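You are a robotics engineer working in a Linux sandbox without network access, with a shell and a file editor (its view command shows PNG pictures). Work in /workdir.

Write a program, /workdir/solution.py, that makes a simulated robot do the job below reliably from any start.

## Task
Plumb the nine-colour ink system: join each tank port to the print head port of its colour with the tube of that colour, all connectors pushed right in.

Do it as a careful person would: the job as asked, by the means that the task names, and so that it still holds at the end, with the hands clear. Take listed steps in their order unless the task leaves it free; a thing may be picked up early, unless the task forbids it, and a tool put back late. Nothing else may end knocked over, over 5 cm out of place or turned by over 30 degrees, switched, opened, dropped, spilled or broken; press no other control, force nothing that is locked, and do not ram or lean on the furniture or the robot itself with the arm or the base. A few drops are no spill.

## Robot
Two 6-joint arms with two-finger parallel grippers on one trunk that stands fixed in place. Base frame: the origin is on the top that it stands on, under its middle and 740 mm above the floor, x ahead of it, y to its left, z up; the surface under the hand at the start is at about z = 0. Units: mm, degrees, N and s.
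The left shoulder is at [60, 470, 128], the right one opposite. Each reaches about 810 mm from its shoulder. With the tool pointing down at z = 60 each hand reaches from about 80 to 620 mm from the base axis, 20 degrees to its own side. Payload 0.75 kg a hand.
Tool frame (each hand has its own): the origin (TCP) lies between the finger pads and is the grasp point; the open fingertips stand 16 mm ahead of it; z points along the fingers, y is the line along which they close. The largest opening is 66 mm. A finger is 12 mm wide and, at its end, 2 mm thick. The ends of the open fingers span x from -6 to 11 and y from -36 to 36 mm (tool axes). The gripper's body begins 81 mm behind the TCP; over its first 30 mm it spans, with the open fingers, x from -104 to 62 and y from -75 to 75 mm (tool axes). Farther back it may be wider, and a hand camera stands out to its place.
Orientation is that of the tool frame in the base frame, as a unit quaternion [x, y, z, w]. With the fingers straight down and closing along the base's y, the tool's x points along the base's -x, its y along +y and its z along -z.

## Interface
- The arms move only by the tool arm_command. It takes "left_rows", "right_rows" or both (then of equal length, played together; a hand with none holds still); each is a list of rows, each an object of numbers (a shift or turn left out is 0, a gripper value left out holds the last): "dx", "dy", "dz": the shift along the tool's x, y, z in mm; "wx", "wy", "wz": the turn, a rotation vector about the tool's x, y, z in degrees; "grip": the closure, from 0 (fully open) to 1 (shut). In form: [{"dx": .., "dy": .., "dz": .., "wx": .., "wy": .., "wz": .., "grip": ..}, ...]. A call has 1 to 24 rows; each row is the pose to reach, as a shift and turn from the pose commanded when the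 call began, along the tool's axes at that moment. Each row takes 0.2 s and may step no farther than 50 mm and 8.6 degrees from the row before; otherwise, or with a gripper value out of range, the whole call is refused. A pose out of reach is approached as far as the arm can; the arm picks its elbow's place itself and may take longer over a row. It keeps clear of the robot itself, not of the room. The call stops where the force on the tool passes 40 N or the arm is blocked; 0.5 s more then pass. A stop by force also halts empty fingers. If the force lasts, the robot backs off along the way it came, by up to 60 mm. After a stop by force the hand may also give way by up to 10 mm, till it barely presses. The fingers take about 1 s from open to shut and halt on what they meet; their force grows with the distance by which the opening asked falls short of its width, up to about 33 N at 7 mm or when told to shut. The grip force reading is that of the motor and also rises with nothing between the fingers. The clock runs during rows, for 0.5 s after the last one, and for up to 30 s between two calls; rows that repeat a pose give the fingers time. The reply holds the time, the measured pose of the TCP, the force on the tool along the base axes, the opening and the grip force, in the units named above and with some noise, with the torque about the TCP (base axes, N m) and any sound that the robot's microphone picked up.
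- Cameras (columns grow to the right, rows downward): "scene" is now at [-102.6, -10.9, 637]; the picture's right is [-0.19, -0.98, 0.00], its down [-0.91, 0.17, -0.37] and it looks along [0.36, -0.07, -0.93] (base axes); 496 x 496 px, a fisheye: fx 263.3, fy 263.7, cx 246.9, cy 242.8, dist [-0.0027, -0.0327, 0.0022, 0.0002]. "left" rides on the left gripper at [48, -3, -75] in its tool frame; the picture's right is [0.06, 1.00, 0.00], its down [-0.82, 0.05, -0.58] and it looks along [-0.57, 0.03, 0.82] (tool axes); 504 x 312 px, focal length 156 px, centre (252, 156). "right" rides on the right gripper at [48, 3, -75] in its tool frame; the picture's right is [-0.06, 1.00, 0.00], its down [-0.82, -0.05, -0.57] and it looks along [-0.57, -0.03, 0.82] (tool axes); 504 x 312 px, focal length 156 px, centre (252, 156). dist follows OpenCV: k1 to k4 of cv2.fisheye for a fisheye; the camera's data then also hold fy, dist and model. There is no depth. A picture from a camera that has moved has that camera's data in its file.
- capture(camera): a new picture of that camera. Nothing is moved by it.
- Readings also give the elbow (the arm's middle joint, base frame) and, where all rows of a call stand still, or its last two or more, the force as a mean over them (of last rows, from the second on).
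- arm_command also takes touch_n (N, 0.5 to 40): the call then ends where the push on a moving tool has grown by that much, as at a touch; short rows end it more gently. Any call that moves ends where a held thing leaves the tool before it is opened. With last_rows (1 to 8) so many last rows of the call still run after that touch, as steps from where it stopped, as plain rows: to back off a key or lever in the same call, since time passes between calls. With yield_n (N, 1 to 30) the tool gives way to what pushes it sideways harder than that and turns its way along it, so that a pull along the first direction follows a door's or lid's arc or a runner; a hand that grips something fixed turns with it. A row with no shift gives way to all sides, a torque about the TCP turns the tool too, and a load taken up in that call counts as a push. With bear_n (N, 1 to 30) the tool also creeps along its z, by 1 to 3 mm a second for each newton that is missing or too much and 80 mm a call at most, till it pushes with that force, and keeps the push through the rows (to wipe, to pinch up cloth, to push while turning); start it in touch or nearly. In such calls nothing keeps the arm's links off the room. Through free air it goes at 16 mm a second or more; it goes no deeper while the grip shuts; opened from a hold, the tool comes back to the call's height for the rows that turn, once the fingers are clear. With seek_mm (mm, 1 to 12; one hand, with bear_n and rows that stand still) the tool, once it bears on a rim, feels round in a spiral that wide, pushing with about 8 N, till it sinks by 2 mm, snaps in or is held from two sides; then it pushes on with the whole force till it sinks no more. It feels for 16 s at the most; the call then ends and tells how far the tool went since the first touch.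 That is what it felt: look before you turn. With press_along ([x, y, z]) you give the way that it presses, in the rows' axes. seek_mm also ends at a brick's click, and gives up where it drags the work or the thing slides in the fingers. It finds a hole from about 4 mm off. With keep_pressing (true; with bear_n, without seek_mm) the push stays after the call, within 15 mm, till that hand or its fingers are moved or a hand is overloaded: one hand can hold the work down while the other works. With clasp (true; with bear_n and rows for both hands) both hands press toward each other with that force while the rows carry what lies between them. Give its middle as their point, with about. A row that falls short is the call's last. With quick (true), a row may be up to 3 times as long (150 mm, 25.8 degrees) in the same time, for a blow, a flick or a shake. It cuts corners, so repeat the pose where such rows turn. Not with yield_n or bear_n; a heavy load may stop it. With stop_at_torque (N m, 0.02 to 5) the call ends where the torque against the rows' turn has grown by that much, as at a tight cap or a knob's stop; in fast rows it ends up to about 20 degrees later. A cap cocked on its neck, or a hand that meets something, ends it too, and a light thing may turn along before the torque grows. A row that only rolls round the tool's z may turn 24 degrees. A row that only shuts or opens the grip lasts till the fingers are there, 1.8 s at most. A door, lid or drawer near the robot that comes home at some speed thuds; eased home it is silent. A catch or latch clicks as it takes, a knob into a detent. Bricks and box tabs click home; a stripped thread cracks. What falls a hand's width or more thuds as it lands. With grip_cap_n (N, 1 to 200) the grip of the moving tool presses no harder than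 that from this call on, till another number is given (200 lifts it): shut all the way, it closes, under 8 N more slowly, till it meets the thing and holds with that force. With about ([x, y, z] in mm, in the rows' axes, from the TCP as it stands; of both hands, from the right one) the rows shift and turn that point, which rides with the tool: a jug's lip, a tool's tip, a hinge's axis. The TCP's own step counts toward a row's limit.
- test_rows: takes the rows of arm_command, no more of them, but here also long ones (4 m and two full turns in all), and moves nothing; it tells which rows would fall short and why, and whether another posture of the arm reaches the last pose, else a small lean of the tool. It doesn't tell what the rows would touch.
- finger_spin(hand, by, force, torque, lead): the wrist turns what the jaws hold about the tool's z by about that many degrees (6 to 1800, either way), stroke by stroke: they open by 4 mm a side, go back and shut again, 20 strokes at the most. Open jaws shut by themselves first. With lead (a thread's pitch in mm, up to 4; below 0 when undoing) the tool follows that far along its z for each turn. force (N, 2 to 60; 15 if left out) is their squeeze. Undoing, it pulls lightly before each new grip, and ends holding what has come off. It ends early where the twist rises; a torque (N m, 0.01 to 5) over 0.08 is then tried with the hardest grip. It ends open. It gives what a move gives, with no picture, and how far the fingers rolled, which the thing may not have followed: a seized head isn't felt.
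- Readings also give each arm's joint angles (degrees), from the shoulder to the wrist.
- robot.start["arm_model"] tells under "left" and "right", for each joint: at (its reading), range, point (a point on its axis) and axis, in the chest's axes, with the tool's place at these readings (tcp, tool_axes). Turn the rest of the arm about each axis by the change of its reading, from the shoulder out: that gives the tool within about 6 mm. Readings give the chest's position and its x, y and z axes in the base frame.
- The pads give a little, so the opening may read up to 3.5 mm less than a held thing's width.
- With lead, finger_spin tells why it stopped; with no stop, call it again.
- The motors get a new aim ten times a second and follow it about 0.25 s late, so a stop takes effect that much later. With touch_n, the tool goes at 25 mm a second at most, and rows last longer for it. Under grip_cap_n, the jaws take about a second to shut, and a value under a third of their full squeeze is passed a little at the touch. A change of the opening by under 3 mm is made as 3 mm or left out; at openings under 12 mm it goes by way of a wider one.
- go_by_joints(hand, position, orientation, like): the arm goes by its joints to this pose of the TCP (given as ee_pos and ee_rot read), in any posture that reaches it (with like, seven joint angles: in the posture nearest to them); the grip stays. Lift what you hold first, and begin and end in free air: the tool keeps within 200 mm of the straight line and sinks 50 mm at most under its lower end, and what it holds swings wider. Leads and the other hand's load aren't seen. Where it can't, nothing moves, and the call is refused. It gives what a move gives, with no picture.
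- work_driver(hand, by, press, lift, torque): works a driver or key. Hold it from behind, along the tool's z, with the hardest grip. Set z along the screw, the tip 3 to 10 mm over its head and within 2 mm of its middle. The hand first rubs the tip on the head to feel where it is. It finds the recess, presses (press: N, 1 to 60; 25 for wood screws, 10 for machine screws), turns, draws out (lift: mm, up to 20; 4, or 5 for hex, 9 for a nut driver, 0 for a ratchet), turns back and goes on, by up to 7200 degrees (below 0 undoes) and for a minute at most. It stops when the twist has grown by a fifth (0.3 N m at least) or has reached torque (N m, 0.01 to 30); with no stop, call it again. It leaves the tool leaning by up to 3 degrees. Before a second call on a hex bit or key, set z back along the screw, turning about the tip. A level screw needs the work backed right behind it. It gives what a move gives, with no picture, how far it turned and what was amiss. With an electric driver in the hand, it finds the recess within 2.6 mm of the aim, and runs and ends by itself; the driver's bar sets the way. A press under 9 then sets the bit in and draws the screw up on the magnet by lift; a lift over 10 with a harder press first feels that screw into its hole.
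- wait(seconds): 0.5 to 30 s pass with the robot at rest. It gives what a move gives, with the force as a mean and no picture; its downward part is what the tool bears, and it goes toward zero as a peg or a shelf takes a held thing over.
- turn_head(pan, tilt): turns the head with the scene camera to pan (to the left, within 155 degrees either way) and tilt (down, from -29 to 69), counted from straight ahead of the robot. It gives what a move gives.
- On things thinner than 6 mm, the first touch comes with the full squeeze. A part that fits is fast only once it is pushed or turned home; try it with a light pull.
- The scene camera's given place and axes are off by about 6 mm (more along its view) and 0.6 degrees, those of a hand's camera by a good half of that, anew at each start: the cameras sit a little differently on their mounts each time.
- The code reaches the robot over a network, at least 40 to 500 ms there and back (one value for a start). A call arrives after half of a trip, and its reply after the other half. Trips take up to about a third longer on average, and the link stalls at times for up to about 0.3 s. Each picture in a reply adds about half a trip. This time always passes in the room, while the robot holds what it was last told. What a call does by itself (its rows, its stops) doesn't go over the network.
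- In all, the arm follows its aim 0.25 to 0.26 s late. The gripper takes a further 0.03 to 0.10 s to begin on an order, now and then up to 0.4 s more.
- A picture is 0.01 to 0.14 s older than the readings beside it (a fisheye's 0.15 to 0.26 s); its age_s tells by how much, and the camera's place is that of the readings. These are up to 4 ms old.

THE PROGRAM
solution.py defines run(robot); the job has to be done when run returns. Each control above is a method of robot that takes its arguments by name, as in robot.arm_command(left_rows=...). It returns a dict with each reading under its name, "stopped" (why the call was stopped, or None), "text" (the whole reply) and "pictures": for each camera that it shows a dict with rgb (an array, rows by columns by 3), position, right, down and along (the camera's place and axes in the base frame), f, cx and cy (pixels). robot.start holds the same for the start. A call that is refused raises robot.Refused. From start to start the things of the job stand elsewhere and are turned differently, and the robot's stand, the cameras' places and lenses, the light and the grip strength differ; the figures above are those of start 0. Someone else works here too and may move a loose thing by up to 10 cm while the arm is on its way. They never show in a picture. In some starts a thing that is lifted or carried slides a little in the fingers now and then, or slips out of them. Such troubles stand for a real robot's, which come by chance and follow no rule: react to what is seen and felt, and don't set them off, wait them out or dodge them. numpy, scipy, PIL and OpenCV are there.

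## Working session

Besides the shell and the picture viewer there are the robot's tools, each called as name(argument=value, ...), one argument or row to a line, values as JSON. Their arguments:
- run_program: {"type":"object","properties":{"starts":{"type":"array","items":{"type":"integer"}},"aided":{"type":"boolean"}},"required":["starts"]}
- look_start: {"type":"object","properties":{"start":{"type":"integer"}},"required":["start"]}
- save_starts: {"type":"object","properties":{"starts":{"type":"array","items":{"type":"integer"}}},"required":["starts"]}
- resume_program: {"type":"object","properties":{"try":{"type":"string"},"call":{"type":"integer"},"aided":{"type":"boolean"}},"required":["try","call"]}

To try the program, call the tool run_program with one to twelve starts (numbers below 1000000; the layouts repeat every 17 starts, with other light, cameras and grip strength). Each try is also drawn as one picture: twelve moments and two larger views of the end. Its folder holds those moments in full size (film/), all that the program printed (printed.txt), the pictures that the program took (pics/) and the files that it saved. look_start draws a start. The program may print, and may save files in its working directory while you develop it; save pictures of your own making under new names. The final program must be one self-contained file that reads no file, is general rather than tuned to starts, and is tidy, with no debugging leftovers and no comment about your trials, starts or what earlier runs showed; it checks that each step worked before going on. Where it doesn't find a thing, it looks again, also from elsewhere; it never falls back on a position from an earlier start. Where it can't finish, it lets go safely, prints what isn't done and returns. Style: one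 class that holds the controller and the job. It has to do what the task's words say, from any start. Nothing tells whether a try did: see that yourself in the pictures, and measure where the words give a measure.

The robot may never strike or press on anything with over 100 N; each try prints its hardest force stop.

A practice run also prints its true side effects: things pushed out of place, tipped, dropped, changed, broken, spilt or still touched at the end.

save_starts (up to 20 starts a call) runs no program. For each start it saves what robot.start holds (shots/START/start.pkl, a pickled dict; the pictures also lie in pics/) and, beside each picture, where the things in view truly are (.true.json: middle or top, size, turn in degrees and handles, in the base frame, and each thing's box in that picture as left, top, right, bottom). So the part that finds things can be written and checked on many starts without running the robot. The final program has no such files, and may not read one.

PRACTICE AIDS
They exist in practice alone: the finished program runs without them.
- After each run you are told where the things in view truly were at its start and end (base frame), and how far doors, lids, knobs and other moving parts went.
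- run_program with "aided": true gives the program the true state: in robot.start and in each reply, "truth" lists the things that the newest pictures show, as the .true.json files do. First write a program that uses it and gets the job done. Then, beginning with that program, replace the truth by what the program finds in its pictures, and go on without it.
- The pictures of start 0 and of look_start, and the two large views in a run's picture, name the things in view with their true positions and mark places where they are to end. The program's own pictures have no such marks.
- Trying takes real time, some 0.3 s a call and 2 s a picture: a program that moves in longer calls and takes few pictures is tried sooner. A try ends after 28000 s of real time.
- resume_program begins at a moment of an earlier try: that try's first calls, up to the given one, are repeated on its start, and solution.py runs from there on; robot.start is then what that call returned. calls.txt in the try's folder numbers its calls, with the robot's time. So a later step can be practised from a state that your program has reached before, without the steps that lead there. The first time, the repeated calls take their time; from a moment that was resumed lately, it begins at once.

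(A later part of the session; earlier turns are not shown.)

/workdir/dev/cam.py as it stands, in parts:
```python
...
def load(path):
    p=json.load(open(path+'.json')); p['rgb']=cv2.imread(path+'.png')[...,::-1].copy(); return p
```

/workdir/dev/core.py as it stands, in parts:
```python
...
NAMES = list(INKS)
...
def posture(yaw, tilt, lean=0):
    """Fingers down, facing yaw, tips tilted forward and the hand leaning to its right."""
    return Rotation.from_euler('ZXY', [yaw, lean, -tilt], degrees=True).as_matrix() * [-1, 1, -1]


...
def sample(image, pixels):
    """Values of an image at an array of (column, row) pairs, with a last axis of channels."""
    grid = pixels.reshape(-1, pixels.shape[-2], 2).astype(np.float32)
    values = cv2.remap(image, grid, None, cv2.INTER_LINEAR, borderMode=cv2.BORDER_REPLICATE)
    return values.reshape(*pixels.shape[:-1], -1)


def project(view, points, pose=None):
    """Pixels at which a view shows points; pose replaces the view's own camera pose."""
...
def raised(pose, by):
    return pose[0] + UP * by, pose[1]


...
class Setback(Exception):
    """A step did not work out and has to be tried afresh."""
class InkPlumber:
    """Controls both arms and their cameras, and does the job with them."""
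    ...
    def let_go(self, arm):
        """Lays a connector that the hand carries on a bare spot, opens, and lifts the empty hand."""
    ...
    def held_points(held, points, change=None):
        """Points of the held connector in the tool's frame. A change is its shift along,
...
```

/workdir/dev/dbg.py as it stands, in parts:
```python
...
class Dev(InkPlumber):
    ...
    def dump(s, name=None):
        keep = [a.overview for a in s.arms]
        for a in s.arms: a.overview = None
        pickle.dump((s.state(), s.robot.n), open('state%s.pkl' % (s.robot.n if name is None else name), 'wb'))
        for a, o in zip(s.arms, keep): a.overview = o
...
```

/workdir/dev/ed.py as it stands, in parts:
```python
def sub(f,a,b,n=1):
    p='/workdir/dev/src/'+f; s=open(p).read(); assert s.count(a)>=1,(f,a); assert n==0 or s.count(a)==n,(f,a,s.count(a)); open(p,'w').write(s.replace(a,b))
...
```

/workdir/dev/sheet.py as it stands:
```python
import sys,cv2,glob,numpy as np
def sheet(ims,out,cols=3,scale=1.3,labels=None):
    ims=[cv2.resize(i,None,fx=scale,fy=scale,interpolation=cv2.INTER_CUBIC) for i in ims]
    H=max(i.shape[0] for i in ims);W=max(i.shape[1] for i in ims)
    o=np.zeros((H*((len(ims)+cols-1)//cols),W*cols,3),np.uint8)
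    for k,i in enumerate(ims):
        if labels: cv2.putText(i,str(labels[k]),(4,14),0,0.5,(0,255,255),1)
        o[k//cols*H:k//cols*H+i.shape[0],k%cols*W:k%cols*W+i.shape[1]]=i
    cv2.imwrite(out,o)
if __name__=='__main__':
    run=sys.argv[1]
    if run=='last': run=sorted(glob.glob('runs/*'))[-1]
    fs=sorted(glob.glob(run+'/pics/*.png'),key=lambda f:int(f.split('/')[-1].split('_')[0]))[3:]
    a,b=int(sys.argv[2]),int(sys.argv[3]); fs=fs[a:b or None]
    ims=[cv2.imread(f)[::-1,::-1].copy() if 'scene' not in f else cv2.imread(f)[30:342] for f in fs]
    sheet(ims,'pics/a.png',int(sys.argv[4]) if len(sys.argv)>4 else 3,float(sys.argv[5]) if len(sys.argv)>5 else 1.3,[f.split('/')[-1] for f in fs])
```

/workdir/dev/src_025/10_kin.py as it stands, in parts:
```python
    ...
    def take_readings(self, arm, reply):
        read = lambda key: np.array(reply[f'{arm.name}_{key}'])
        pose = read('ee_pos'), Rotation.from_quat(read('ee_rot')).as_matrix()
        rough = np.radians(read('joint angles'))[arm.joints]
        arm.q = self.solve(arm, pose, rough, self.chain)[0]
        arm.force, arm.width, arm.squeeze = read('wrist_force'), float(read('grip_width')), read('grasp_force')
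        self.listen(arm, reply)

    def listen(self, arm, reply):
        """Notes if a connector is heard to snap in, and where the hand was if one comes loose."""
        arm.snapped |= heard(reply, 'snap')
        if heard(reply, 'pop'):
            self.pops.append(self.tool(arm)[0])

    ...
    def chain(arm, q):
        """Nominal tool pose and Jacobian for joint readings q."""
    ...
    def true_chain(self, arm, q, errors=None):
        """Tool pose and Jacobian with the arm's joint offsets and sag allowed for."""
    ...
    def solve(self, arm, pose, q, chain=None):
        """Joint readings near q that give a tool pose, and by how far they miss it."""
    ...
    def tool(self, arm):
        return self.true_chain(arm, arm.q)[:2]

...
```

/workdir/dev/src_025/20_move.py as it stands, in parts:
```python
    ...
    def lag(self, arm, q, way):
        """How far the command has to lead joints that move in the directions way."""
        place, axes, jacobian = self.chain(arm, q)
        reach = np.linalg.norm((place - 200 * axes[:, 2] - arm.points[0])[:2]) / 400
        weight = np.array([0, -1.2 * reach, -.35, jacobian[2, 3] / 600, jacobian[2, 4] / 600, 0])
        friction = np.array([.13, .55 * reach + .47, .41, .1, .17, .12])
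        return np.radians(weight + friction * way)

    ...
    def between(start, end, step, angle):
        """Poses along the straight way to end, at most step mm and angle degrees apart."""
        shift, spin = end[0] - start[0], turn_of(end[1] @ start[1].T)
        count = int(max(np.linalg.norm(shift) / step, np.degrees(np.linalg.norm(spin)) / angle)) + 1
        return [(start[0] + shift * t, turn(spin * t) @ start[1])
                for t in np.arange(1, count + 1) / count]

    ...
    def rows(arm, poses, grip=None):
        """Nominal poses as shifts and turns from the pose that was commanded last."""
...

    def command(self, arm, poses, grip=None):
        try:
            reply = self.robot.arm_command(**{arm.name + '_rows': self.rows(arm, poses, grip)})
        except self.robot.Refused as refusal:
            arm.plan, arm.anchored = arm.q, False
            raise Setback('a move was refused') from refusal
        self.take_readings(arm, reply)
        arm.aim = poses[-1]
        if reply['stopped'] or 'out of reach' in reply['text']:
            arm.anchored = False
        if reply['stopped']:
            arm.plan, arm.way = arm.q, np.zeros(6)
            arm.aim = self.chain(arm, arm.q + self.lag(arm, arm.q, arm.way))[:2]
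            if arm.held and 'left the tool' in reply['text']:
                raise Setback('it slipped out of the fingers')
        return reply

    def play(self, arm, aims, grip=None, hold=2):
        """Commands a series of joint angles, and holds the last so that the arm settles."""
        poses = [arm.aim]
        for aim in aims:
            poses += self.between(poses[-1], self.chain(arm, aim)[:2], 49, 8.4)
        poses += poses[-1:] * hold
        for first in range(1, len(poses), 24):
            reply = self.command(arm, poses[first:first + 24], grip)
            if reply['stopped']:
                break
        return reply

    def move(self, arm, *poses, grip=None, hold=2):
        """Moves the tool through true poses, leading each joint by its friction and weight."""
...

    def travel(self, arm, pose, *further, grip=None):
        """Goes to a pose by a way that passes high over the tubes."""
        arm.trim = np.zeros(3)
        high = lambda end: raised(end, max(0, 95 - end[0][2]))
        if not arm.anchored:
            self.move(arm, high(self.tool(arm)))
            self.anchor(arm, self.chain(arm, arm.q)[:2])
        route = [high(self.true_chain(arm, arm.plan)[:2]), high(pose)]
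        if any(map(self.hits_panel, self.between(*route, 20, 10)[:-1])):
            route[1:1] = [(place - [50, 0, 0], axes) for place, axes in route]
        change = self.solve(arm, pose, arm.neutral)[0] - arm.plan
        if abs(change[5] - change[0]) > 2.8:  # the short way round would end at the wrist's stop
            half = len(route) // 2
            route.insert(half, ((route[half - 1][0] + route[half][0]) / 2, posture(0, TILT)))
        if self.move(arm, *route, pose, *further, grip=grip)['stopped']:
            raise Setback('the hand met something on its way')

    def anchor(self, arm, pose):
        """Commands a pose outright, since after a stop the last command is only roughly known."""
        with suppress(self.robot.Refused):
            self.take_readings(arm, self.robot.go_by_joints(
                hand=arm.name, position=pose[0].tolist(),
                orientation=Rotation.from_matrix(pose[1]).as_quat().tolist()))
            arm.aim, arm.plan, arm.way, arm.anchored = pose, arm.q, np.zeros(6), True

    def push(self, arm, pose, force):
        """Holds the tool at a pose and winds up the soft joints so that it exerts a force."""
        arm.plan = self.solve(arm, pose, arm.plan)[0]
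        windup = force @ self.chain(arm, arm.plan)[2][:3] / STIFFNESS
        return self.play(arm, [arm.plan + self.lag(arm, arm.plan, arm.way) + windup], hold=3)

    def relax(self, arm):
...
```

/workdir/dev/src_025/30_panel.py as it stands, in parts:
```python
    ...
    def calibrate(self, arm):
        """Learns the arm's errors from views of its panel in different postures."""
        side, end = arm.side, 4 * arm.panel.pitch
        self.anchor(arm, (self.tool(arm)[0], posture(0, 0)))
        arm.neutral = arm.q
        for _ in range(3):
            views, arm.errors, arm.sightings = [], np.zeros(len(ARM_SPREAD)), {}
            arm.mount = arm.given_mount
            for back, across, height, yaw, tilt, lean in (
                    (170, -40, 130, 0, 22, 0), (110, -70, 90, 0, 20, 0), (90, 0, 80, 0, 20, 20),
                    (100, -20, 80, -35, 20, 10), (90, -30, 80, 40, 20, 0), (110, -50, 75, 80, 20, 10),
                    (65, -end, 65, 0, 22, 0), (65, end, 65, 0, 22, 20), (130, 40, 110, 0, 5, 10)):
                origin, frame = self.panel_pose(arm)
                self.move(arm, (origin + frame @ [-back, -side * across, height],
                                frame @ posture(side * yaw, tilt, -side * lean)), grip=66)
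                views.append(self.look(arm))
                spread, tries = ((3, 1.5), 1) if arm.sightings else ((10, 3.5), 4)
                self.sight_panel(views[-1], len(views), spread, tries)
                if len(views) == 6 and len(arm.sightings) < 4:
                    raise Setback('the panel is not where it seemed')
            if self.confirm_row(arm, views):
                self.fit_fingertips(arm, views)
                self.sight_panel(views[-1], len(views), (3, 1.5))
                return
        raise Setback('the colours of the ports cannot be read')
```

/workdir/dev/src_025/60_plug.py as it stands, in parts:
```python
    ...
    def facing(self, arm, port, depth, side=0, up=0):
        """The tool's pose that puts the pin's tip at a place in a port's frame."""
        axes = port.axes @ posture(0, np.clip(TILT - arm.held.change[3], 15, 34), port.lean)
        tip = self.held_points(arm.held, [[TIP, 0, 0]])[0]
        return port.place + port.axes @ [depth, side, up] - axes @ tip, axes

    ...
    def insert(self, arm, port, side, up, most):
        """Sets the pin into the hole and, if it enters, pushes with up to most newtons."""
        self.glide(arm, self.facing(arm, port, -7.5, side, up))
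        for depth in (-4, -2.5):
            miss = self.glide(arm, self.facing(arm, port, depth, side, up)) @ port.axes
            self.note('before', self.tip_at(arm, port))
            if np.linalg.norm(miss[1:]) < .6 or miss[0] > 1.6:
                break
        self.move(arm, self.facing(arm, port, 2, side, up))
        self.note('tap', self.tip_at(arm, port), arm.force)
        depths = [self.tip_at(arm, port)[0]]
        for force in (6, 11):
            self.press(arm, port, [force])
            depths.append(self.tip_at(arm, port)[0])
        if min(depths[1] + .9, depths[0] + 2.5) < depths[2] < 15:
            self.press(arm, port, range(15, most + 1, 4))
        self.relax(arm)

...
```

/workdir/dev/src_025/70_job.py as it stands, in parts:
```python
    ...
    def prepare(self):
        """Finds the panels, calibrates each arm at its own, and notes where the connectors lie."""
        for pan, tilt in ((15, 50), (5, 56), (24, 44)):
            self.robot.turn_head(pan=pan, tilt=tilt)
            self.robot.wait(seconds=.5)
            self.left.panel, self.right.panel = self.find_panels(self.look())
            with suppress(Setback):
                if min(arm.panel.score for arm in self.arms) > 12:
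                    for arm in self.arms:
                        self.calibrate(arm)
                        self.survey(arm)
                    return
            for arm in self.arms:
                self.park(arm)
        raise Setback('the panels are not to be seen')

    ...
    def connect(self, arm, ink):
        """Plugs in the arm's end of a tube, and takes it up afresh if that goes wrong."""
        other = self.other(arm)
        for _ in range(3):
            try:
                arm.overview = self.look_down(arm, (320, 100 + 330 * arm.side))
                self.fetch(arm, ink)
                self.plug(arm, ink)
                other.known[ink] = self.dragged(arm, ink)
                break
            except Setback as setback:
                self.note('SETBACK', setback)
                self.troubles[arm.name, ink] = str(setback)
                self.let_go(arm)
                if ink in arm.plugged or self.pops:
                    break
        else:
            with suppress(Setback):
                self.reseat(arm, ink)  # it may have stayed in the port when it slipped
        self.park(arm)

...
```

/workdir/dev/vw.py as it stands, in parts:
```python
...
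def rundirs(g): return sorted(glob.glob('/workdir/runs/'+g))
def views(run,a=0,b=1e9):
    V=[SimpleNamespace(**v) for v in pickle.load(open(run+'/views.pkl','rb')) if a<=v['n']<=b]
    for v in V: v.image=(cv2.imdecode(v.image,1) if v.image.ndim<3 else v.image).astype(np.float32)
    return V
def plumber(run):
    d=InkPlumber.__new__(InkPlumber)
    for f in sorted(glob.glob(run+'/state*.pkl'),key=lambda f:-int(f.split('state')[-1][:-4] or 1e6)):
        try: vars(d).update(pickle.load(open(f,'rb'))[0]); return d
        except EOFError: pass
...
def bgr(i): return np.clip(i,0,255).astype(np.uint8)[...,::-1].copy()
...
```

```bash
cd /workdir/dev && python3 s.py '025_start[123][0-8]' | cut -c1-600; python3 s.py '025_start19' | cut -c1-900
```

```text
   pre 22 row [(4.46, '123456780'), (4.82, '012345678'), (4.53, '801234567')]
   pre 47 row [(4.52, '032648571'), (4.96, '103264857'), (4.62, '710326485')]
   pre 62 plan 1.99 0.11
## 025_start18 done 18 clean 18 snap depth 
   pre 22 row [(4.19, '123456780'), (4.54, '012345678'), (4.23, '801234567')]
   pre 47 row [(4.01, '032648571'), (4.4, '103264857'), (4.14, '710326485')]
   pre 75 plan 1.61 0.12
## 025_start20 done 18 clean 18 snap depth 
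   pre 22 row [(4.55, '123456780'), (5.07, '012345678'), (4.74, '801234567')]
   pre 47 row [(4.46, '032648571'), (4.88, '103264857'), (4.55, '710326485')]
   pre 60 plan 1.66 0.08
## 025_start21 done 18 clean 16 snap depth 
453 L orange 457:covered 470:shift 58 [285. 321.3 167.9] [180, 0] 0.2 [280. 260.] 472:tube [285.1 321.7 164.9] 0.75 t1.8 w2.6 @484(1.40 240 283 93) t2.2 h(3.6 0.5 1.) tap1.9 p11:7.2 SNAP15:11.2
504 R orange @510(1.32 248 -167 -89) st(1.4 8) d8:2.8 t2.8/3.0 h(0.7 3.3 0.4) felt-1.5 h(0.1 3.3 0.9) !534 its connector sits badly in the fingers! @543(1.37 289 -206 -67) t2.6 h(1.9 0.2 0.2) tap1.3 p11:6.5 SNAP15:11.1
   pre 22 row [(4.44, '123456780'), (4.87, '012345678'), (4.56, '801234567')]
   pre 47 row [(4.21, '032648571'), (4.63, '103264857'), (4.3, '710326485')]
   pre 59 plan 1.42 0.08
## 025_start22 done 18 clean 13 snap depth 
88 L teal @94(1.38 468 458 91) g[-8,-24] t3.2/4.5 h(-0.3 0.2 0.1) tap0.9 p11:3.5 h(-4. 0.2 0.5) felt-1.3 h(-4.7 0.2 0.2) tap1.1 p11:4.4 SNAP19:10.1
306 R grey @312(0.39 364 -244 -93) 316:shift 42 [367.7 -207.4 -93.] [0, 0] -0.4 [320. -240.] 318:tube [366.2 -207.3 -96.] 0.75 t-0.4 w2.3 @330(-0.00 288 -241 94) 334:shift 42 [288.9 -224. -88.5] [0, 0] -0.4 [320. -260.] 336:tube [288.4 -224.1 -91.5] 0.44 t-0.1 w2.0 @348(0.93 311 -265 -62) t0.0 h(-1.4 -0.2 -0.8) tap-2.3 p11:1.8 <366 stopped in row 2 (right hand): the force on the tool passed its limit > h(-2.4 0.3 7.) felt3.7 h(-1.6 0.2 5.5) tap-3. p11:-3.6 h(1.7 -0.1 -2.) tap0.2 p11:4.1 p27:10.2 h(-2.6 0.2 1.5) nohole tap2.3 p11:7. p27:12.3 <423 stopped in row 3 (right hand): the force on the 
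592 R grey look(0.27 361 -64 93) @602(-0.09 270 -301 -62) look(0.26 363 -96 -87) 610:shift 74 [274. -236. -116.8] [0, 0] 0.1 [320. -300.] 612:tube [273.1 -235.6 -119.8] 0.80 t-0.2 w2.6 @624(-0.27 267 -299 -68) @628(0.91 269 -298 -60) @631(-0.47 255 -268 -110) @635(-0.67 263 -293 114) look(0.28 353 -86 -93) 643:shift 74 [269.8 -230.9 -113.] [0, 0] 0.1 [320. -300.] 645:tube [268.9 -230.5 -116.] 0.79 t0.2 w1.7 @657(-0.01 267 -303 -71) !657 the hand cannot get at its connector! @665(1.21 263 -293 124) t-0.3 h(-4.8 4.5 8.4) felt-1.8 h(5.5 -0. -4.7) tap1.6 p11:15.2 h(-1.9 0.3 8.8) felt8.0 !712 its c
890 L yellow @897(1.40 177 327 99) t1.6 h(8.5 0.1 0.) felt-6.6 !914 its connector sits badly in the fingers! @923(1.38 343 347 61) t1.6 h(6.5 0.3 0.4) felt0.6 h(6.6 0.3 0.4) tap1.9 p11:7.1 SNAP15:11.3
1037 L orange @1046(1.35 231 449 89) g[0,6] t1.6/1.7 h(-1.1 4.5 0.5) felt-3.3 h(-2.7 4.9 0.9) !1071 its connector sits badly in the fingers! @1083(1.35 283 505 68) t1.8 h(4.7 0.2 -0.) tap1.9 p11:7.6 SNAP15:12.1
1164 L grey look(0.51 405 162 90) look(0.34 335 545 -81) look(0.36 390 543 -113) look(0.03 390 138 37) look(0.31 103 374 -144) 1188:covered look(0.36 514 543 5) look(0.35 386 542 -115) look(0.11 382 166 55) look(0.30 156 425 53) 1212:shift 42 [404.7 116.9 90.9] [0, 0] -0.0 [280. 260.] 1214:tube [405.2 116.9 90.9] 0.73 t1.9 w2.0 look(0.24 365 132 -8) look(0.37 514 543 6) @1230(0.42 247 265 -70) look(0.36 149 415 -77) look(0.36 511 542 2) look(0.36 149 415 -77) look(0.35 515 543 7) @1248(0.85 244 274 108) t1.3 h(2.2 0. -4.3) felt-5.0 h(2.7 0.2 -6.5) tap2.1 p11:7.8 h(2. 0.1 -0.6) felt7.7 !1296 it
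1328 R grey @1334(1.13 312 -82 -12) st(1.0 -8) d-8:0.6 t0.6/1.7 h(0.6 -0.2 -2.2) tap-3.3 p11:-2.7 h(0.5 0.1 0.3) felt-2.6 h(-0.5 0.2 1.8) tap0.4 p11:6. SNAP15:10.8
   pre 22 row [(4.52, '123456780'), (5.05, '012345678'), (4.8, '801234567')]
   pre 51 row [(4.43, '032648571'), (4.84, '103264857'), (4.5, '710326485')]
   pre 70 plan 1.33 0.23
## 025_start23 done 18 clean 16 snap depth 
124 R red @130(1.45 411 -154 -89) g[0,6] t-0.2/-0.2 h(0.1 0.2 0.6) felt1.2 h(0.3 0. -0.6) tap1.1 p11:5.1 SNAP19:11.3
548 R blue @554(1.29 202 -135 -135) g[8,-24] st(1.0 -8) d-8:-2.0 t-2.0/-0.9 h(0.6 -0.1 -3.1) tap-2.1 p11:-2.1 h(0.6 -0.1 -2.9) felt-2.0 h(-0.1 -0.1 -1.2) tap1.1 p11:4.7 SNAP19:10.7
   pre 22 row [(4.41, '123456780'), (4.84, '012345678'), (4.46, '801234567')]
   pre 51 row [(4.44, '032648571'), (4.85, '103264857'), (4.5, '710326485')]
   pre 61 plan 2.06 0.20
## 025_start25 done 18 clean 15 snap depth 
61 L teal @67(1.44 455 396 87) g[0,-18] t-1.5/-1.2 h(-2.6 -0.2 -1.6) felt-1.5 h(-3.3 -0.1 -0.6) tap0.7 p11:5.1 SNAP15:9.1
324 L pink @331(1.40 262 354 108) t-3.1 h(-1.2 -0.1 -9.8) felt1.4 h(-1.1 -0.1 -9.9) tap1.7 p11:5.8 SNAP19:11.
504 R black @510(1.15 279 -33 -126) g[16,-6] t0.6/0.4 h(1.6 -0.1 -3.6) tap2.4 p11:7.9 <531 stopped in row 3 (right hand): the force on the tool passed its limit > h(1.2 3. 0.7) nohole felt-0.7 h(2.8 0.1 -1.5) nohole tap2. p11:2.4 h(3.5 0.4 1.9) tap2.7 p11:2.8 h(3. 0.5 4.3) tap2.4 p11:2.5 !574 its pin does not go into the port! @588(0.70 228 -29 -135) g[24,-18] look(0.50 227 -30 -128) look(-0.12 492 -56 -165) 600:shift 42 [258.5 2.6 -135.4] [180, 0] -0.2 [280. -20.] 602:tube [258.9 2.2 -132.4] 0.60 t0.0 w1.8 look(-0.21 493 -55 -166) @618(0.99 238 -36 -124) g[24,0] t0.1/0.3 h(0. -0.2 -2.8) nohol
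   pre 22 row [(4.56, '123456780'), (5.06, '012345678'), (4.75, '801234567')]
   pre 47 row [(4.47, '032648571'), (4.92, '103264857'), (4.56, '710326485')]
   pre 72 plan 1.30 0.07
## 025_start27 done 18 clean 18 snap depth 
   pre 22 row [(4.47, '123456780'), (4.95, '012345678'), (4.73, '801234567')]
   pre 47 row [(4.16, '032648571'), (4.56, '103264857'), (4.33, '710326485')]
   pre 109 plan 2.34 0.14
## 025_start30 done 18 clean 15 snap depth 
246 R green 250:covered 254:shift 66 [421.7 -43.2 -72.4] [0, 15] -0.1 [400. -140.] 256:tube [422.7 -42.9 -72.4] 0.53 t1.1 w2.6 @268(1.45 365 -167 -69) st(1.1 0) t1.4 h(0.1 -0.1 -3.5) tap1.5 p11:6.3 SNAP19:11.6
347 R grey @353(0.54 383 -199 -91) 357:shift 42 [382.6 -157.4 -90.5] [0, 0] -0.3 [360. -240.] 359:tube [383.6 -157.4 -90.5] 0.78 t1.3 w2.9 @371(0.91 354 -238 113) @374(0.63 357 -245 -65) 378:shift 42 [341. -207.8 -65.2] [0, 0] -0.1 [360. -240.] 380:tube [341. -207.8 -68.2] 0.77 t1.5 w2.9 @392(0.94 355 -237 117) @395(0.55 359 -244 -63) 399:shift 42 [339.9 -206.4 -63.1] [0, 0] -0.1 [360. -240.] 401:tube [339.9 -206.4 -66.1] 0.79 t2.2 w2.6 @413(0.95 355 -237 116) @416(0.56 340 -208 114) !416 the hand cannot get at its connector! @424(0.93 354 -236 115) @427(0.50 358 -243 -63) 431:shift 42 [339.9 
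570 R grey @576(0.31 386 -253 -33) 580:shift 50 [344.2 -223.6 -38.4] [0, 0] -0.1 [360. -220.] 582:tube [342.9 -225.2 -38.4] 0.38 t1.3 w2.1 @594(1.29 375 -240 -43) t1.8 h(-1.6 -0. -8.2) felt0.1 h(-1.3 -0.1 -7.6) tap1.1 p11:5. SNAP19:11.3
629 L grey @635(None) look(0.34 339 555 -80) 643:shift 218 [361. 36.2 60.] [0, 0] 4.5 [320. 320.] 645:tube [361. 36.2 57.] 0.22 !645 its tube is not where it was! look(0.34 339 555 -80) @657(0.43 332 234 119) look(0.57 332 240 113) look(0.34 339 555 -81) 665:shift 218 [360.9 35.5 60.] [0, 0] 4.5 [320. 320.] 667:tube [360.9 35.5 57.] 0.23 !667 its tube is not where it was! look(0.51 331 241 114) look(0.34 337 555 -80) @679(0.40 332 233 119) look(0.47 331 240 114) look(0.34 337 555 -81) 687:shift 42 [350.2 202.5 113.7] [0, 0] 3.6 [300. 320.] 689:tube [349.3 202.1 119.7] 0.07 !689 its tube is not
698 L grey look(0.34 340 555 -81) @708(0.41 330 244 113) look(0.53 331 241 114) look(0.34 339 554 -80) 716:shift 218 [360.9 35.8 59.6] [0, 0] 4.5 [300. 320.] 718:tube [361.4 35.5 56.6] 0.27 !718 its tube is not where it was! look(0.54 330 242 114) look(0.34 340 554 -78) @730(-0.07 331 242 114) look(0.34 339 555 -80) 738:shift 218 [361.6 35.7 59.8] [0, 0] 4.4 [320. 320.] 740:tube [361.6 35.7 56.8] 0.21 !740 its tube is not where it was! look(0.54 331 241 114) look(0.34 340 555 -80) @752(0.20 337 222 122) look(0.58 331 240 114) look(0.34 340 555 -79) 760:shift 218 [361.6 36.6 59.7] [0, 0] 4.4 [3
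1000 L grey look(0.39 335 242 116) look(0.34 339 555 -82) @1010(-1.16 329 253 -61) look(0.54 332 244 110) look(0.34 337 555 -80) 1019:shift 162 [378.6 87.7 117.2] [0, 0] 1.2 [280. 280.] 1021:tube [373.7 85.2 102.2] 0.08 !1021 its tube is not where it was! look(0.47 332 243 112) look(0.34 338 555 -81) @1033(-1.36 327 256 169) look(0.59 334 241 112) look(0.34 339 555 -81) 1042:shift 122 [362.4 123.9 103.3] [0, 0] 3.6 [280. 280.] 1044:tube [376. 127.1 103.3] 0.35 t0.2 w2.6 look(0.46 315 164 -55) look(0.35 340 554 174) look(0.34 378 554 -113) look(0.36 246 554 5) @1064(1.26 413 191 -21) t0.2 h(-0.
   pre 22 row [(4.34, '123456780'), (4.68, '012345678'), (4.36, '801234567')]
   pre 47 row [(4.31, '032648571'), (4.74, '103264857'), (4.34, '710326485')]
   pre 81 plan 1.92 0.18
## 025_start31 done 17 clean 14 snap depth 
81 L teal @87(1.49 460 413 85) g[0,-24] t1.2/2.4 <93 stopped in row 3 (left hand): the held thing left the tool; the comman> !93 it slipped out of the fingers! @103(1.48 461 413 85) g[0,-24] t-0.6/0.2 h(-0.6 0.2 -0.2) tap1. p11:4.9 SNAP19:10.7
179 R grey @185(0.34 417 -238 -87) 189:shift 50 [414.5 -187. -87.3] [0, 0] -0.1 [340. -260.] 191:tube [414.5 -187. -87.3] 0.79 t2.6 w2.8 @203(0.77 341 -265 -67) t2.3 h(-0.1 0.1 -0.3) tap1.4 p11:6.3 SNAP15:11.3
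386 L grey 390:covered 394:shift 42 [401.3 258.7 86.5] [0, 0] -0.2 [360. 360.] 396:tube [399.9 258.8 86.5] 0.48 t-0.5 w2.1 @408(1.38 350 383 84) t-0.6 h(8.6 0.1 -1.6) felt9.5 !433 its connector sits badly in the fingers! @442(0.24 369 378 -68) 446:shift 58 [382.5 358.7 122.5] [180, 0] 0.1 [360. 360.] 448:tube [378.7 356.3 122.5] 0.82 t-1.1 w0.0 !453 the fingers missed its tube! @461(0.19 369 378 -67) 465:shift 50 [377.6 365.1 123.2] [180, 0] -0.0 [360. 360.] 467:tube [375.5 363.7 120.2] 0.81 t-1.0 w0.0 !472 the fingers missed its tube! 478:reseat grey 0.0
481 L grey @487(0.34 359 416 95) 491:shift 42 [373.8 372.5 117.9] [0, 0] -0.2 [360. 360.] 493:tube [369.9 370.4 117.9] 0.62 t-0.8 w0.0 !498 the fingers missed its tube! @506(0.16 370 383 -78) 510:shift 42 [375.7 373.5 115.1] [0, 0] -0.1 [360. 360.] 512:tube [370.7 371.2 118.1] 0.44 t-0.7 w0.0 !517 the fingers missed its tube! @525(0.23 362 415 93) 529:shift 66 [388.4 351.8 120.] [180, 0] 0.2 [360. 360.] 531:tube [384.5 349.5 120.] 0.81 t-1.0 w0.0 !536 the fingers missed its tube! 542:reseat grey 0.0
692 R orange @699(1.18 184 -83 -142) g[24,-24] 705:shift 42 [212.8 -58.6 -143.1] [180, 0] -0.1 [280. -140.] 707:tube [213.4 -59.4 -143.1] 0.75 t0.2 w2.8 @719(1.34 272 -181 -104) t1.6 h(2.8 0.4 1.1) tap2.4 p11:7.9 SNAP15:12.5
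770 L grey @776(0.37 363 422 97) 785:shift 42 [378.3 376.8 114.] [0, 0] -0.1 [340. 460.] 787:tube [375.1 375.4 117.] 0.64 t-0.7 w1.8 @799(0.34 342 511 73) 810:shift 42 [334.3 469.9 82.8] [0, 0] -0.2 [340. 500.] 812:tube [333.8 470. 91.8] 0.37 t-0.4 w1.8 @824(0.67 365 550 5) @826(-0.21 393 554 -59) 838:shift 42 [317.3 501.8 86.] [0, 0] -0.2 [320. 500.] 840:tube [316.8 501.8 95.] 0.43 t-0.0 w2.1 @852(0.68 318 580 63) st(3.2 -8) d-8:-0.2 t-0.2/0.2 w0.0 !858 its connector is not in the fingers! 864:covered 877:shift 42 [294.4 502.1 94.6] [0, 0] -0.2 [340. 500.] 879:tube [293.4 502.1 100.6] 0.48 t-
1047 L grey 1051:covered 1065:shift 42 [253.9 500.4 97.4] [0, 0] -0.3 [300. 500.] 1067:tube [253.4 500.3 103.4] 0.58 t-0.1 w1.8 @1080(0.59 271 526 93) t-0.1 w2.1 !1086 its connector is not in the fingers! <1089 heard: thud> 1092:covered 1105:shift 42 [282. 506.2 95.3] [0, 0] -0.2 [320. 500.] 1107:tube [281. 506.1 104.3] 0.38 t-0.3 w2.1 @1119(0.68 310 586 65) st(3.2 -8) d-8:-0.1 t-0.1/0.4 w0.0 !1125 its connector is not in the fingers! 1131:covered 1144:shift 42 [289.8 505.6 91.6] [0, 0] -0.3 [340. 500.] 1146:tube [289.3 505.6 100.6] 0.59 t-0.1 w1.8 @1158(0.66 340 582 55) 1170:shift 42 [309.1 5
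   pre 22 row [(4.6, '123456780'), (5.09, '012345678'), (4.76, '801234567')]
   pre 47 row [(4.72, '032648571'), (5.13, '103264857'), (4.85, '710326485')]
   pre 86 plan 2.28 0.30
## 025_start33 done 18 clean 17 snap depth 
86 L red @92(1.46 460 505 88) g[0,-24] t0.5/1.3 <99 stopped in row 15 (left hand): the arm was blocked; the commanded pose> !99 the hand met something on its way! @110(1.41 394 454 76) t0.6 h(0.3 -0.1 -5.8) felt1.8 h(2.1 0.4 3.4) tap2. p11:2.2 h(1.3 -0.1 -2.3) felt1.1 h(2.7 0.3 13.5) !158 its connector sits badly in the fingers! @167(1.42 319 506 63) t0.9 h(0.1 -0.2 -4.6) felt2.2 h(1.9 0.3 5.) tap1.7 p11:1.7 h(1.1 -0. -1.7) felt1.1 h(2.3 0.3 10.2) !215 its connector sits badly in the fingers! 222:reseat red 0.0
305 R red 315:shift 58 [437.9 -5.1 -41.] [0, 15] -0.1 [360. -160.] 317:tube [437.2 -5.9 -41.] 0.72 t0.4 w2.0 @329(1.42 355 -168 -68) t0.3 h(-1.2 -0.4 -4.1) felt1.6 h(-0.9 -0.2 -5.8) tap0.6 p11:0.6 h(-0.8 -0.3 -5.9) felt0.5 h(-0.8 -0.2 -6.) tap0.9 p11:5.9 SNAP15:11.2
   pre 22 row [(4.44, '123456780'), (4.91, '012345678'), (4.61, '801234567')]
   pre 47 row [(4.38, '032648571'), (4.8, '103264857'), (4.51, '710326485')]
   pre 67 plan 2.27 0.23
## 025_start19 done 18 clean 15 snap depth 
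174 R grey @180(0.89 350 -206 84) @183(0.57 349 -214 -96) 187:shift 42 [354.8 -175.2 -95.6] [0, 0] -0.1 [320. -260.] 189:tube [353.8 -175.1 -98.6] 0.70 t1.0 w2.5 @201(1.44 317 -265 -79) t1.5 h(-1.7 0.1 -0.) tap0.3 p11:4.4 SNAP19:10.3
428 L grey look(0.54 489 575 -96) look(0.57 523 582 -97) look(0.37 377 543 -115) look(0.35 249 545 -114) look(0.31 95 374 -144) look(0.33 339 547 -79) look(0.45 93 370 -85) @454(0.13 372 191 75) look(0.55 517 572 -100) look(0.34 378 544 7) look(0.36 248 545 -115) look(0.29 149 426 53) look(0.36 492 618 66) look(0.53 313 540 -154) 480:shift 178 [307. -19.3 95.6] [180, 0] 0.8 [280. 180.] 482:tube [310. -19. 101.6] 0.78 t0.9 w3.0 <489 heard: pop> look(0.35 204 547 172) look(0.49 154 503 94) look(0.31 96 374 -144) look(0.36 496 628 63) look(0.53 364 621 63) look(0.55 314 540 -154) @515(1.10 404 40 28) st(1.0 8) d8:1.3 t1.3/1.6 h(2.3 0.2 0.2) tap1.7 p11:5.5 SNAP19:11.9 541:reseat black 12.0 p11:7.5 552:reseat grey 0.0
585 R grey look(-0.03 477 -100 -153) look(-0.09 262 -98 -110) look(-0.06 258 -88 -109) look(0.12 365 128 -162) look(-0.02 275 -52 59) look(None) look(-0.37 247 -153 -108) look(-0.13 242 -160 -96) look(0.58 366 134 -79) look(-0.01 358 8 -84) 613:covered look(-0.24 446 -97 3) look(-0.15 295 -18 65) look(-0.07 274 -45 68) look(-0.17 379 -72 -64) look(0.22 270 -63 82) look(-1.28 472 -150 -36) look(-0.30 245 -159 -107) look(-0.14 246 -143 -116) look(0.31 395 263 -112) look(-0.04 356 15 -87) 639:covered look(-0.16 414 -90 88) look(-0.16 242 -153 76) look(-0.06 248 -123 -105) look(0.32 375 130 16) look(0.54 396 133 21) look(0.01 274 -56 56) look(-1.19 454 -143 154) look(-0.25 250 -148 76) look(None) look(0.39 367 123 -77) look(0.01 314 35 78) 665:covered look(-0.22 414 -90 90) look(-0.13 244 -144 76) look(-0.06 256 -93 -108) look(0.04 363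 128 -85) look(0.36 269 -64 81) look(None) look(-0.35 245
1228 R yellow @1235(1.35 113 -190 -100) g[0,-12] st(1.0 -8) d-8:2.6 t2.6/2.8 h(-1. -0.1 -1.4) tap0.4 p11:6.6 h(-2. 0.2 0.1) felt0.3 h(-1.8 0.2 0.1) tap1.3 p11:6. SNAP23:11.3
1318 R grey 1322:covered look(-0.17 457 -194 -58) look(-0.12 477 -197 144) look(None) look(0.37 385 130 -158) look(0.36 380 76 -76) look(-0.15 374 -63 -30) look(-0.24 464 -181 -29) look(None) look(None) look(0.55 449 255 76) look(0.56 401 262 -102) look(-0.03 301 4 -74) look(0.55 412 300 66) look(-0.24 470 -101 158) look(-0.05 475 -201 153) look(None) look(-0.00 362 124 -93) look(0.48 452 -82 2) look(-0.15 359 -50 133) look(-0.00 456 -177 151) look(None) look(None) look(0.57 449 255 76) look(0.53 400 260 -104) look(0.05 284 48 118) !1394 the hand cannot get at its connector! 1400:covered 1402:covered look(0.59 412 303 68) look(-0.20 336 -20 27) look(-0.16 399 -16 -63) look(None) look(0.47 468 -84 3) look(0.47 395 129 6) look(-0.09 360 -56 139) look(-0.20 458 -178 -37) look(None) look(None) look(0.57 448 251 76) look(0.42 372 116 -86) look(0.21 297 11 -78) look(-0.28 410 -62 -179) look(-0
1565 R grey 1569:covered look(-0.02 471 -108 169) look(-0.08 397 -14 -63) look(None) look(0.40 383 129 -160) look(0.52 449 -82 2) look(-0.06 356 -48 134) look(-0.17 459 -179 154) look(None) look(None) look(0.36 372 122 -88) look(0.20 285 44 119) look(-0.26 336 -20 27) look(-0.16 479 -198 144) look(None) look(0.26 386 130 -156) look(0.48 453 -83 2) look(-0.08 358 -49 132) look(-0.51 447 -168 -65) look(None) look(None) look(0.37 372 117 -86) look(0.02 284 45 119) look(0.00 454 -100 -18) look(-0.16 477 -197 145) look(None) look(0.12 468 -85 7) look(0.49 395 129 9) look(-0.08 361 -58 138) look(-0.02 456 -177 152) look(None) look(None) look(0.57 449 256 76) look(0.39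 372 117 -87) look(0.08 286 43 119) !1671 the hand cannot get at its connector! 1677:covered look(0.59 453 306 -73) look(-0.09 467 -101 160) look(-0.09 363 -55 -35) look(None) look(0.07 361 132 -98) look(0.45 447 -81 2) look(-0.07
```

```bash
cd /workdir/dev && awk '/^#3258 /,/^#3282 /' ../runs/025_start29/notes.txt | cut -c1-260; grep -h "go_by_joints" ../runs/025_start29/notes.txt | cut -c1-330 | head; python3 - <<'E'
import pickle,numpy as np
s=pickle.load(open('/workdir/shots/0/start.pkl','rb'))
print(s['arm_model']['left']['range'], s['left_joint angles'])
E
```

```text
#3258 capture {'camera': 'left'} t None real 0.8 
> 3258 found 200 0.40 488 146 0
#3259 arm_command {'left_rows': 8} t 4787.9 real 1.3 
    left at [297.8 265.3 199.5] err [-2.2 -4.7 -0.5] [-0.2 -0.2 -0.1] F [ 5.8 -4.7  1.7] w 24.1 way [ 1 -1  1  1 -1  1] trim [0. 0. 0.]
#3260 capture {'camera': 'left'} t None real 0.7 
> 3260 found 200 0.03 233 181 5
#3261 arm_command {'left_rows': 8} t 4790.6 real 1.2 
    left at [169.4 266.1 197.4] err [-0.6 -3.9 -2.6] [-0.5 -0.1 -0. ] F [ 3.1 -5.3  1.9] w 24.1 way [ 1 -1  1  1  1  1] trim [0. 0. 0.]
#3262 capture {'camera': 'left'} t None real 0.6 
> 3262 found 200 1.28 194 179 174
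> 3262 grasp [8, 0]
#3263 arm_command {'left_rows': 24} t 4796.6 real 2.7 
#3264 arm_command {'left_rows': 9} t 4799.0 real 1.2 
    left at [204.3 176.5  55.6] err [ 2.4 -2.4 -2.7] [-0.2 -0.1  0. ] F [ 1.6 -0.7  3.3] w 24.1 way [ 1  1  1  1 -1 -1] trim [0. 0. 0.]
#3265 capture {'camera': 'left'} t None real 0.6 
> 3265 found 30 0.89 194 179 178
> 3265 grasp [0, -6]
> 3265 steps [ 0.  0.  1. -8.]
#3266 arm_command {'left_rows': 5} t 4801.0 real 0.9 
    left at [202.1 175.6  40.7] err [ 0.9  0.  -3.2] [ 0.4  0.5 -0.1] F [-2.1  2.5  2.3] w 17.1 way [-1  1  1  1 -1 -1] trim [0. 0. 0.]
#3267 arm_command {'left_rows': 3} t 4802.3 real 1.2 
    left at [203.  174.4  32.3] err [ 1.7 -2.5  1.5] [-0.  -0.  -0.2] F [ 1.4 -1.5  2.5] w 17.1 way [-1  1  1  1 -1 -1] trim [-0.9 -0.   3.2]
#3268 arm_command {'left_rows': 3} t 4803.5 real 1.2 
    left at [202.  176.5  21.6] err [ 0.6 -1.7  2.2] [-0.1  0.1 -0.1] F [ 0.6 -0.2 11.4] w 16.5 way [-1  1  1  1 -1 -1] trim [-1.9  1.5  2.3]
> 3268 down 0 2.3
#3269 arm_command {'left_rows': 4} t 4805.0 real 1.2 
#3270 arm_command {'left_rows': 1} t 4806.0 real 1.5 
> 3270 closed table 2.3 2.2 12.5 22.1
#3271 arm_command {'left_rows': 6} t 4807.9 real 3.0 
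    left at [198.8 174.6  98.5] err [-2.5  0.1 -0.4] [-0.2 -0.  -0.1] F [ 0.1  0.  -5.3] w 12.5 way [ 1 -1 -1 -1  1  1] trim [-1.9  1.5  2.3]
> 3271 SETBACK a pose is out of reach
#3272 arm_command {'left_rows': 1} t 4809.8 real 3.6 
#3273 arm_command {'left_rows': 3} t 4811.0 real 0.9 
    left at [199.6 172.   97.5] err [ 0.4 -2.1 -1.9] [-0.3 -0.2  0.1] F [-1.3  2.6  1.5] w 18.3 way [ 1  1 -1  1 -1  1] trim [0. 0. 0.]
#3274 arm_command {'left_rows': 1} t 4812.0 real 0.5 
#3275 arm_command {'left_rows': 3} t 4813.2 real 0.7 
    left at [182.8 173.  159.4] err [ 3.2  1.  -3.1] [-0.1  0.  -0. ] F [ 0.1 -0.3 -4.6] w 18.3 way [ 1 -1 -1  1  1  1] trim [0. 0. 0.]
> 3275 plan 9.10 0.59
> 3275 ===== left black t 4813.2
> 3275 SETBACK a pose is out of reach
#3276 arm_command {'left_rows': 1} t 4814.8 real 0.8 
#3277 arm_command {'left_rows': 3} t 4816.3 real 0.8 
    left at [182.8 171.7 159.3] err [ 0.5 -0.9 -1.3] [-0.4 -0.1 -0. ] F [-0.2 -0.9  4.3] w 18.3 way [-1  1  1 -1 -1 -1] trim [0. 0. 0.]
> 3277 SETBACK a pose is out of reach
#3278 arm_command {'left_rows': 1} t 4817.2 real 0.5 
#3279 arm_command {'left_rows': 3} t 4818.5 real 0.6 
    left at [183.4 171.5 157.2] err [ 0.6 -0.4 -1.8] [ 0.  -0.   0.1] F [-0.2  0.6  2.6] w 18.3 way [-1  1  1 -1 -1 -1] trim [0. 0. 0.]
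> 3279 SETBACK a pose is out of reach
#3280 arm_command {'left_rows': 1} t 4819.5 real 0.5 
#3281 arm_command {'left_rows': 3} t 4820.7 real 0.6 
    left at [184.3 170.7 154.1] err [ 0.9 -0.9 -2.9] [ 0.1  0.1 -0.1] F [-1.2  1.5  1.5] w 18.3 way [-1  1  1 -1 -1 -1] trim [0. 0. 0.]
#3282 arm_command {'left_rows': 1} t 4821.7 real 0.5 
#4 go_by_joints {'hand': 'left', 'position': [330.10008284625377, 349.7001813822907, 295.20017159429443], 'orientation': [0.0, 1.0, 0.0, 0.0]} t 5.1 real 2.4 
#29 go_by_joints {'hand': 'right', 'position': [300.69991164263763, -469.90021267829843, 326.3999109178019], 'orientation': [0.0, 1.0, 0.0, 0.0]} t 46.6 real 1.4 
#76 go_by_joints {'hand': 'left', 'position': [440.40012257836804, 328.89992666333933, 93.90030984389466], 'orientation': [-0.006002631706851906, 0.9803679615903572, -0.0020006677398188674, 0.19707517760579274]} t 120.3 real 0.8 
#2239 go_by_joints {'hand': 'right', 'position': [285.3001966883408, -270.70012602022985, 92.30004323893121], 'orientation': [0.5651668787327051, 0.8022375701952618, -0.0860241379766632, 0.17204978301673654]} t 3344.7 real 0.6 
[[-175.0, 175.0], [-104.0, 70.0], [0.0, 0.0], [2.0, 178.0], [-175.0, 175.0], [-105.0, 126.0], [-175.0, 175.0]] [35.4, -15.0, 0.0, 81.4, -0.1, 114.0, 35.4]
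```

```bash
cd /workdir/dev && cat > /tmp/p1.py <<'E'
import sys; sys.path.insert(0,'/workdir/dev')
from ed import *
between('20_move.py','    def command(self','    def play(self','''    def command(self, arm, poses, grip=None):
        try:
            reply = self.robot.arm_command(**{arm.name + '_rows': self.rows(arm, poses, grip)})
        except self.robot.Refused as refusal:
            arm.plan, arm.anchored = arm.q, False
            raise Setback('a move was refused') from refusal
        self.take_readings(arm, reply)
        arm.aim = poses[-1]
        arm.anchored &= 'out of reach' not in reply['text']
        if reply['stopped']:
            for each in self.arms:  # a stop resets the command of both
                self.take_readings(each, reply)
                each.plan, each.way, each.anchored = each.q, np.zeros(6), False
                each.aim = self.chain(each, each.q + self.lag(each, each.q, each.way))[:2]
            if arm.held and 'left the tool' in reply['text']:
                raise Setback('it slipped out of the fingers')
        return reply

''')
sub('10_kin.py','''        self.listen(arm, reply)

    def listen''','''
    def listen''')
sub('20_move.py','''        self.take_readings(arm, reply)
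        arm.aim = poses[-1]''','''        self.take_readings(arm, reply)
        self.listen(arm, reply)
        arm.aim = poses[-1]''')
between('20_move.py','    def travel(self','    def push(self','''    def travel(self, arm, pose, *further, grip=None):
        """Goes to a pose by a way that passes high over the tubes."""
        arm.trim = np.zeros(3)
        high = lambda end: raised(end, max(0, 95 - end[0][2]))
        if not arm.anchored:
            if self.tool(arm)[0][2] < 85:
                self.move(arm, high(self.tool(arm)))
            self.anchor(arm, arm.q)
        route = [high(self.true_chain(arm, arm.plan)[:2]), high(pose)]
        if any(map(self.hits_panel, self.between(*route, 20, 10)[:-1])):
            route[1:1] = [(place - [50, 0, 0], axes) for place, axes in route]
        goal = self.solve(arm, pose, arm.neutral)[0]
        if abs((goal - arm.plan) @ [-1, 0, 0, 0, 0, 1]) > 2.6:  # the short way round may end at the wrist's stop
            half = len(route) // 2
            route.insert(half, ((route[half - 1][0] + route[half][0]) / 2,
                                self.chain(arm, (goal + arm.plan) / 2)[1]))
        if self.move(arm, *route, pose, *further, grip=grip)['stopped']:
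            raise Setback('the hand met something on its way')

    def anchor(self, arm, q):
        """Commands joint angles outright, since after a stop the last command is only roughly known."""
        pose, like = self.chain(arm, q + self.lag(arm, q, np.zeros(6)))[:2], np.zeros(7)
        like[arm.joints] = np.degrees(q)
        with suppress(self.robot.Refused):
            reply = self.robot.go_by_joints(hand=arm.name, position=pose[0].tolist(), like=like.tolist(),
                                            orientation=Rotation.from_matrix(pose[1]).as_quat().tolist())
            self.take_readings(arm, reply)
            self.listen(arm, reply)
            arm.aim, arm.plan, arm.way, arm.anchored = pose, arm.q, np.zeros(6), not reply['stopped']

''')
sub('30_panel.py','self.anchor(arm, (self.tool(arm)[0], posture(0, 0)))','self.anchor(arm, self.solve(arm, (self.tool(arm)[0], posture(0, 0)), arm.q)[0])')
sub('70_job.py','''        with suppress(Setback):
            self.travel(arm, (np.array([320, 100 + 330 * arm.side, 200]), posture(0, 0)))
''','''        pose = np.array([320, 100 + 330 * arm.side, 200]), posture(0, 0)
        try:
            self.travel(arm, pose)
        except Setback:
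            self.anchor(arm, self.solve(arm, pose, arm.neutral)[0])
''')
sub('70_job.py','''                self.let_go(arm)
                if ink in arm.plugged or self.pops:
                    break
''','''                self.let_go(arm)
                arm.anchored = False
                if ink in arm.plugged or self.pops:
                    break
''')
sub('60_plug.py','''                break
        self.move(arm, self.facing(arm, port, 2, side, up))
''','''                break
        if np.linalg.norm(miss[1:]) > 2:
            return
        self.move(arm, self.facing(arm, port, 2, side, up))
''')
E
python3 /tmp/p1.py && python3 build.py && cat vw.py && python3 hv.py 025_start33 110 215 6 3 m
```

```text
import sys,pickle,glob; sys.path.insert(0,'/workdir/dev')
from core import *
from sheet import sheet
np.set_printoptions(precision=1,suppress=True,linewidth=220)
def rundirs(g): return sorted(glob.glob('/workdir/runs/'+g))
def views(run,a=0,b=1e9):
    V=[SimpleNamespace(**v) for v in pickle.load(open(run+'/views.pkl','rb')) if a<=v['n']<=b]
    for v in V: v.image=(cv2.imdecode(v.image,1) if v.image.ndim<3 else v.image).astype(np.float32)
    return V
def plumber(run):
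    d=InkPlumber.__new__(InkPlumber)
    for f in sorted(glob.glob(run+'/state*.pkl'),key=lambda f:-int(f.split('state')[-1][:-4] or 1e6)):
        try: vars(d).update(pickle.load(open(f,'rb'))[0]); return d
        except EOFError: pass
def ortho(v,x0,x1,y0,y1,z=7,s=1):
    X,Y=np.meshgrid(np.arange(x1,x0,-1/s),np.arange(y1,y0,-1/s),indexing='ij')
    return sample(v.image,project(v,np.dstack([X,Y,X*0+z])))
def bgr(i): return np.clip(i,0,255).astype(np.uint8)[...,::-1].copy()
def up(v): return bgr(v.image[::-1,::-1] if v.arm else v.image[60:372])

def recs(run):
    f=open(run+'/rec.pkl','rb'); R=[]
    while True:
        try: R.append(SimpleNamespace(**pickle.load(f)))
        except EOFError: return R
def bare(s=0):
    return InkPlumber(SimpleNamespace(start=pickle.load(open('/workdir/shots/%d/start.pkl'%s,'rb'))))
```

View /workdir/pics/a.png

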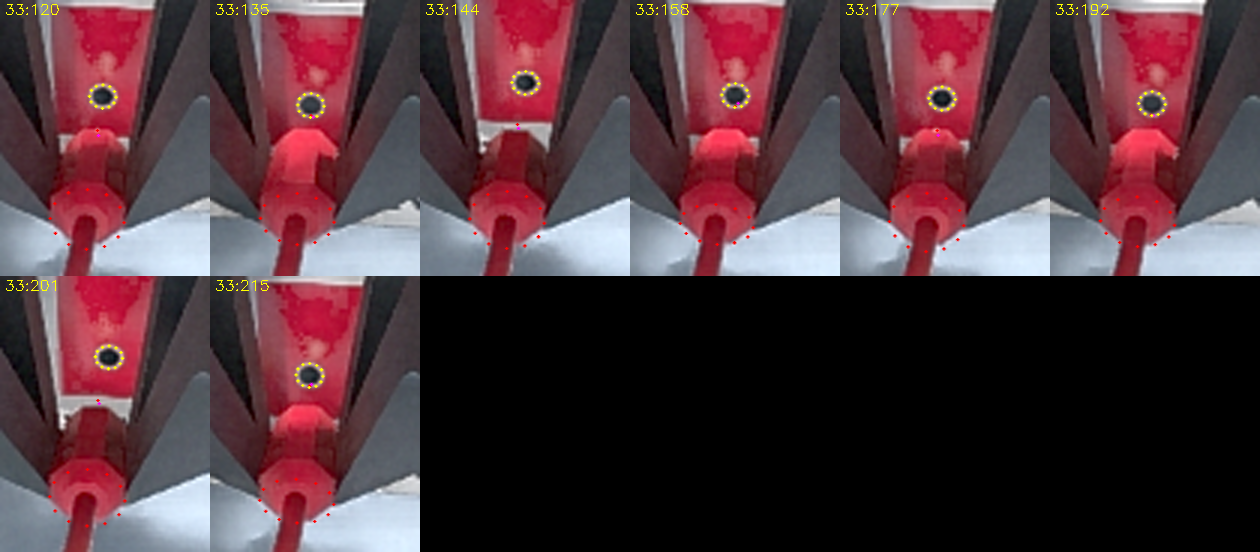

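```bash
cd /workdir/dev && cat > t38.py <<'E'
from vw import *
# dataset of in-hand views
D=[]
for run in rundirs('02[2345]_*'):
    try: d=plumber(run); V=pickle.load(open(run+'/views.pkl','rb'))
    except Exception as e: print(run,e); continue
    notes=[l[2:].strip().split(' ',1) for l in open(run+'/notes.txt') if l.startswith('> ')]
    for v in V:
        if 'held' not in v: continue
        v=SimpleNamespace(**v); im=cv2.imdecode(v.image,1)
        tool=d.true_chain(v.arm,v.q)[:2]
        cam=tool[1].T@(v.pose[0]-tool[0]),tool[1].T@v.pose[1]
        after=[]
        for n,l in notes:
            if int(n)>v.n:
                if l.startswith(('held','=====','SETBACK')): break
                after.append(l)
        res='snap' if any(l.startswith('plugged') for l in after) else 'fail' if any(l.startswith('tap') for l in after) else 'none'
        x0,y0=192,80
        D.append(dict(run=run.split('/')[-1],n=v.n,side=v.arm.name,ink=v.held.ink,image=im[y0:y0+150,x0:x0+120].copy(),centre=v.centre-np.float32([x0,y0]),focus=v.focus,fisheye=None,cam=cam,tool=tool,held=v.held,res=res,port=getattr(v,'port',None),mount=v.arm.mount,width=v.width))
    del V
pickle.dump(D,open('held.pkl','wb')); print(len(D),{r:sum(x['res']==r for x in D) for r in('snap','fail','none')})
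E
python3 t38.py
cat > t39.py <<'E'
from vw import *
D=[SimpleNamespace(**x) for x in pickle.load(open('held.pkl','rb'))]
ims=[];L=[]
for ink in range(9):
  for side in ('left','right'):
    A=[]
    for v in D:
        if v.ink!=ink or v.side!=side or v.res!='snap' or np.abs(v.held.change[3:]).max()>2: continue
        X,Y=np.meshgrid(np.arange(48,-30,-.25),np.arange(13,-13,-.125),indexing='ij')
        px=project(v,InkPlumber.held_points(v.held,np.dstack([X,Y,0*X]).reshape(-1,3)),v.cam).reshape(*X.shape,2)
        A.append(sample(v.image.astype(np.float32),px))
    m=np.mean(A,0); im=bgr(255*(m/np.percentile(m,99.5)).clip(0,1)**.8)
    for x in (-18,7,18): cv2.line(im,(0,int((48-x)*4)),(12,int((48-x)*4)),(255,0,255),1)
    ims.append(im);L.append('%s %d'%(NAMES[ink],len(A)))
sheet(ims,'/workdir/pics/a.png',6,1,L)
E
python3 t39.py
```

```text
/workdir/runs/024_start7 [Errno 2] No such file or directory: '/workdir/runs/024_start7/views.pkl'
742 {'snap': 268, 'fail': 327, 'none': 147}
```

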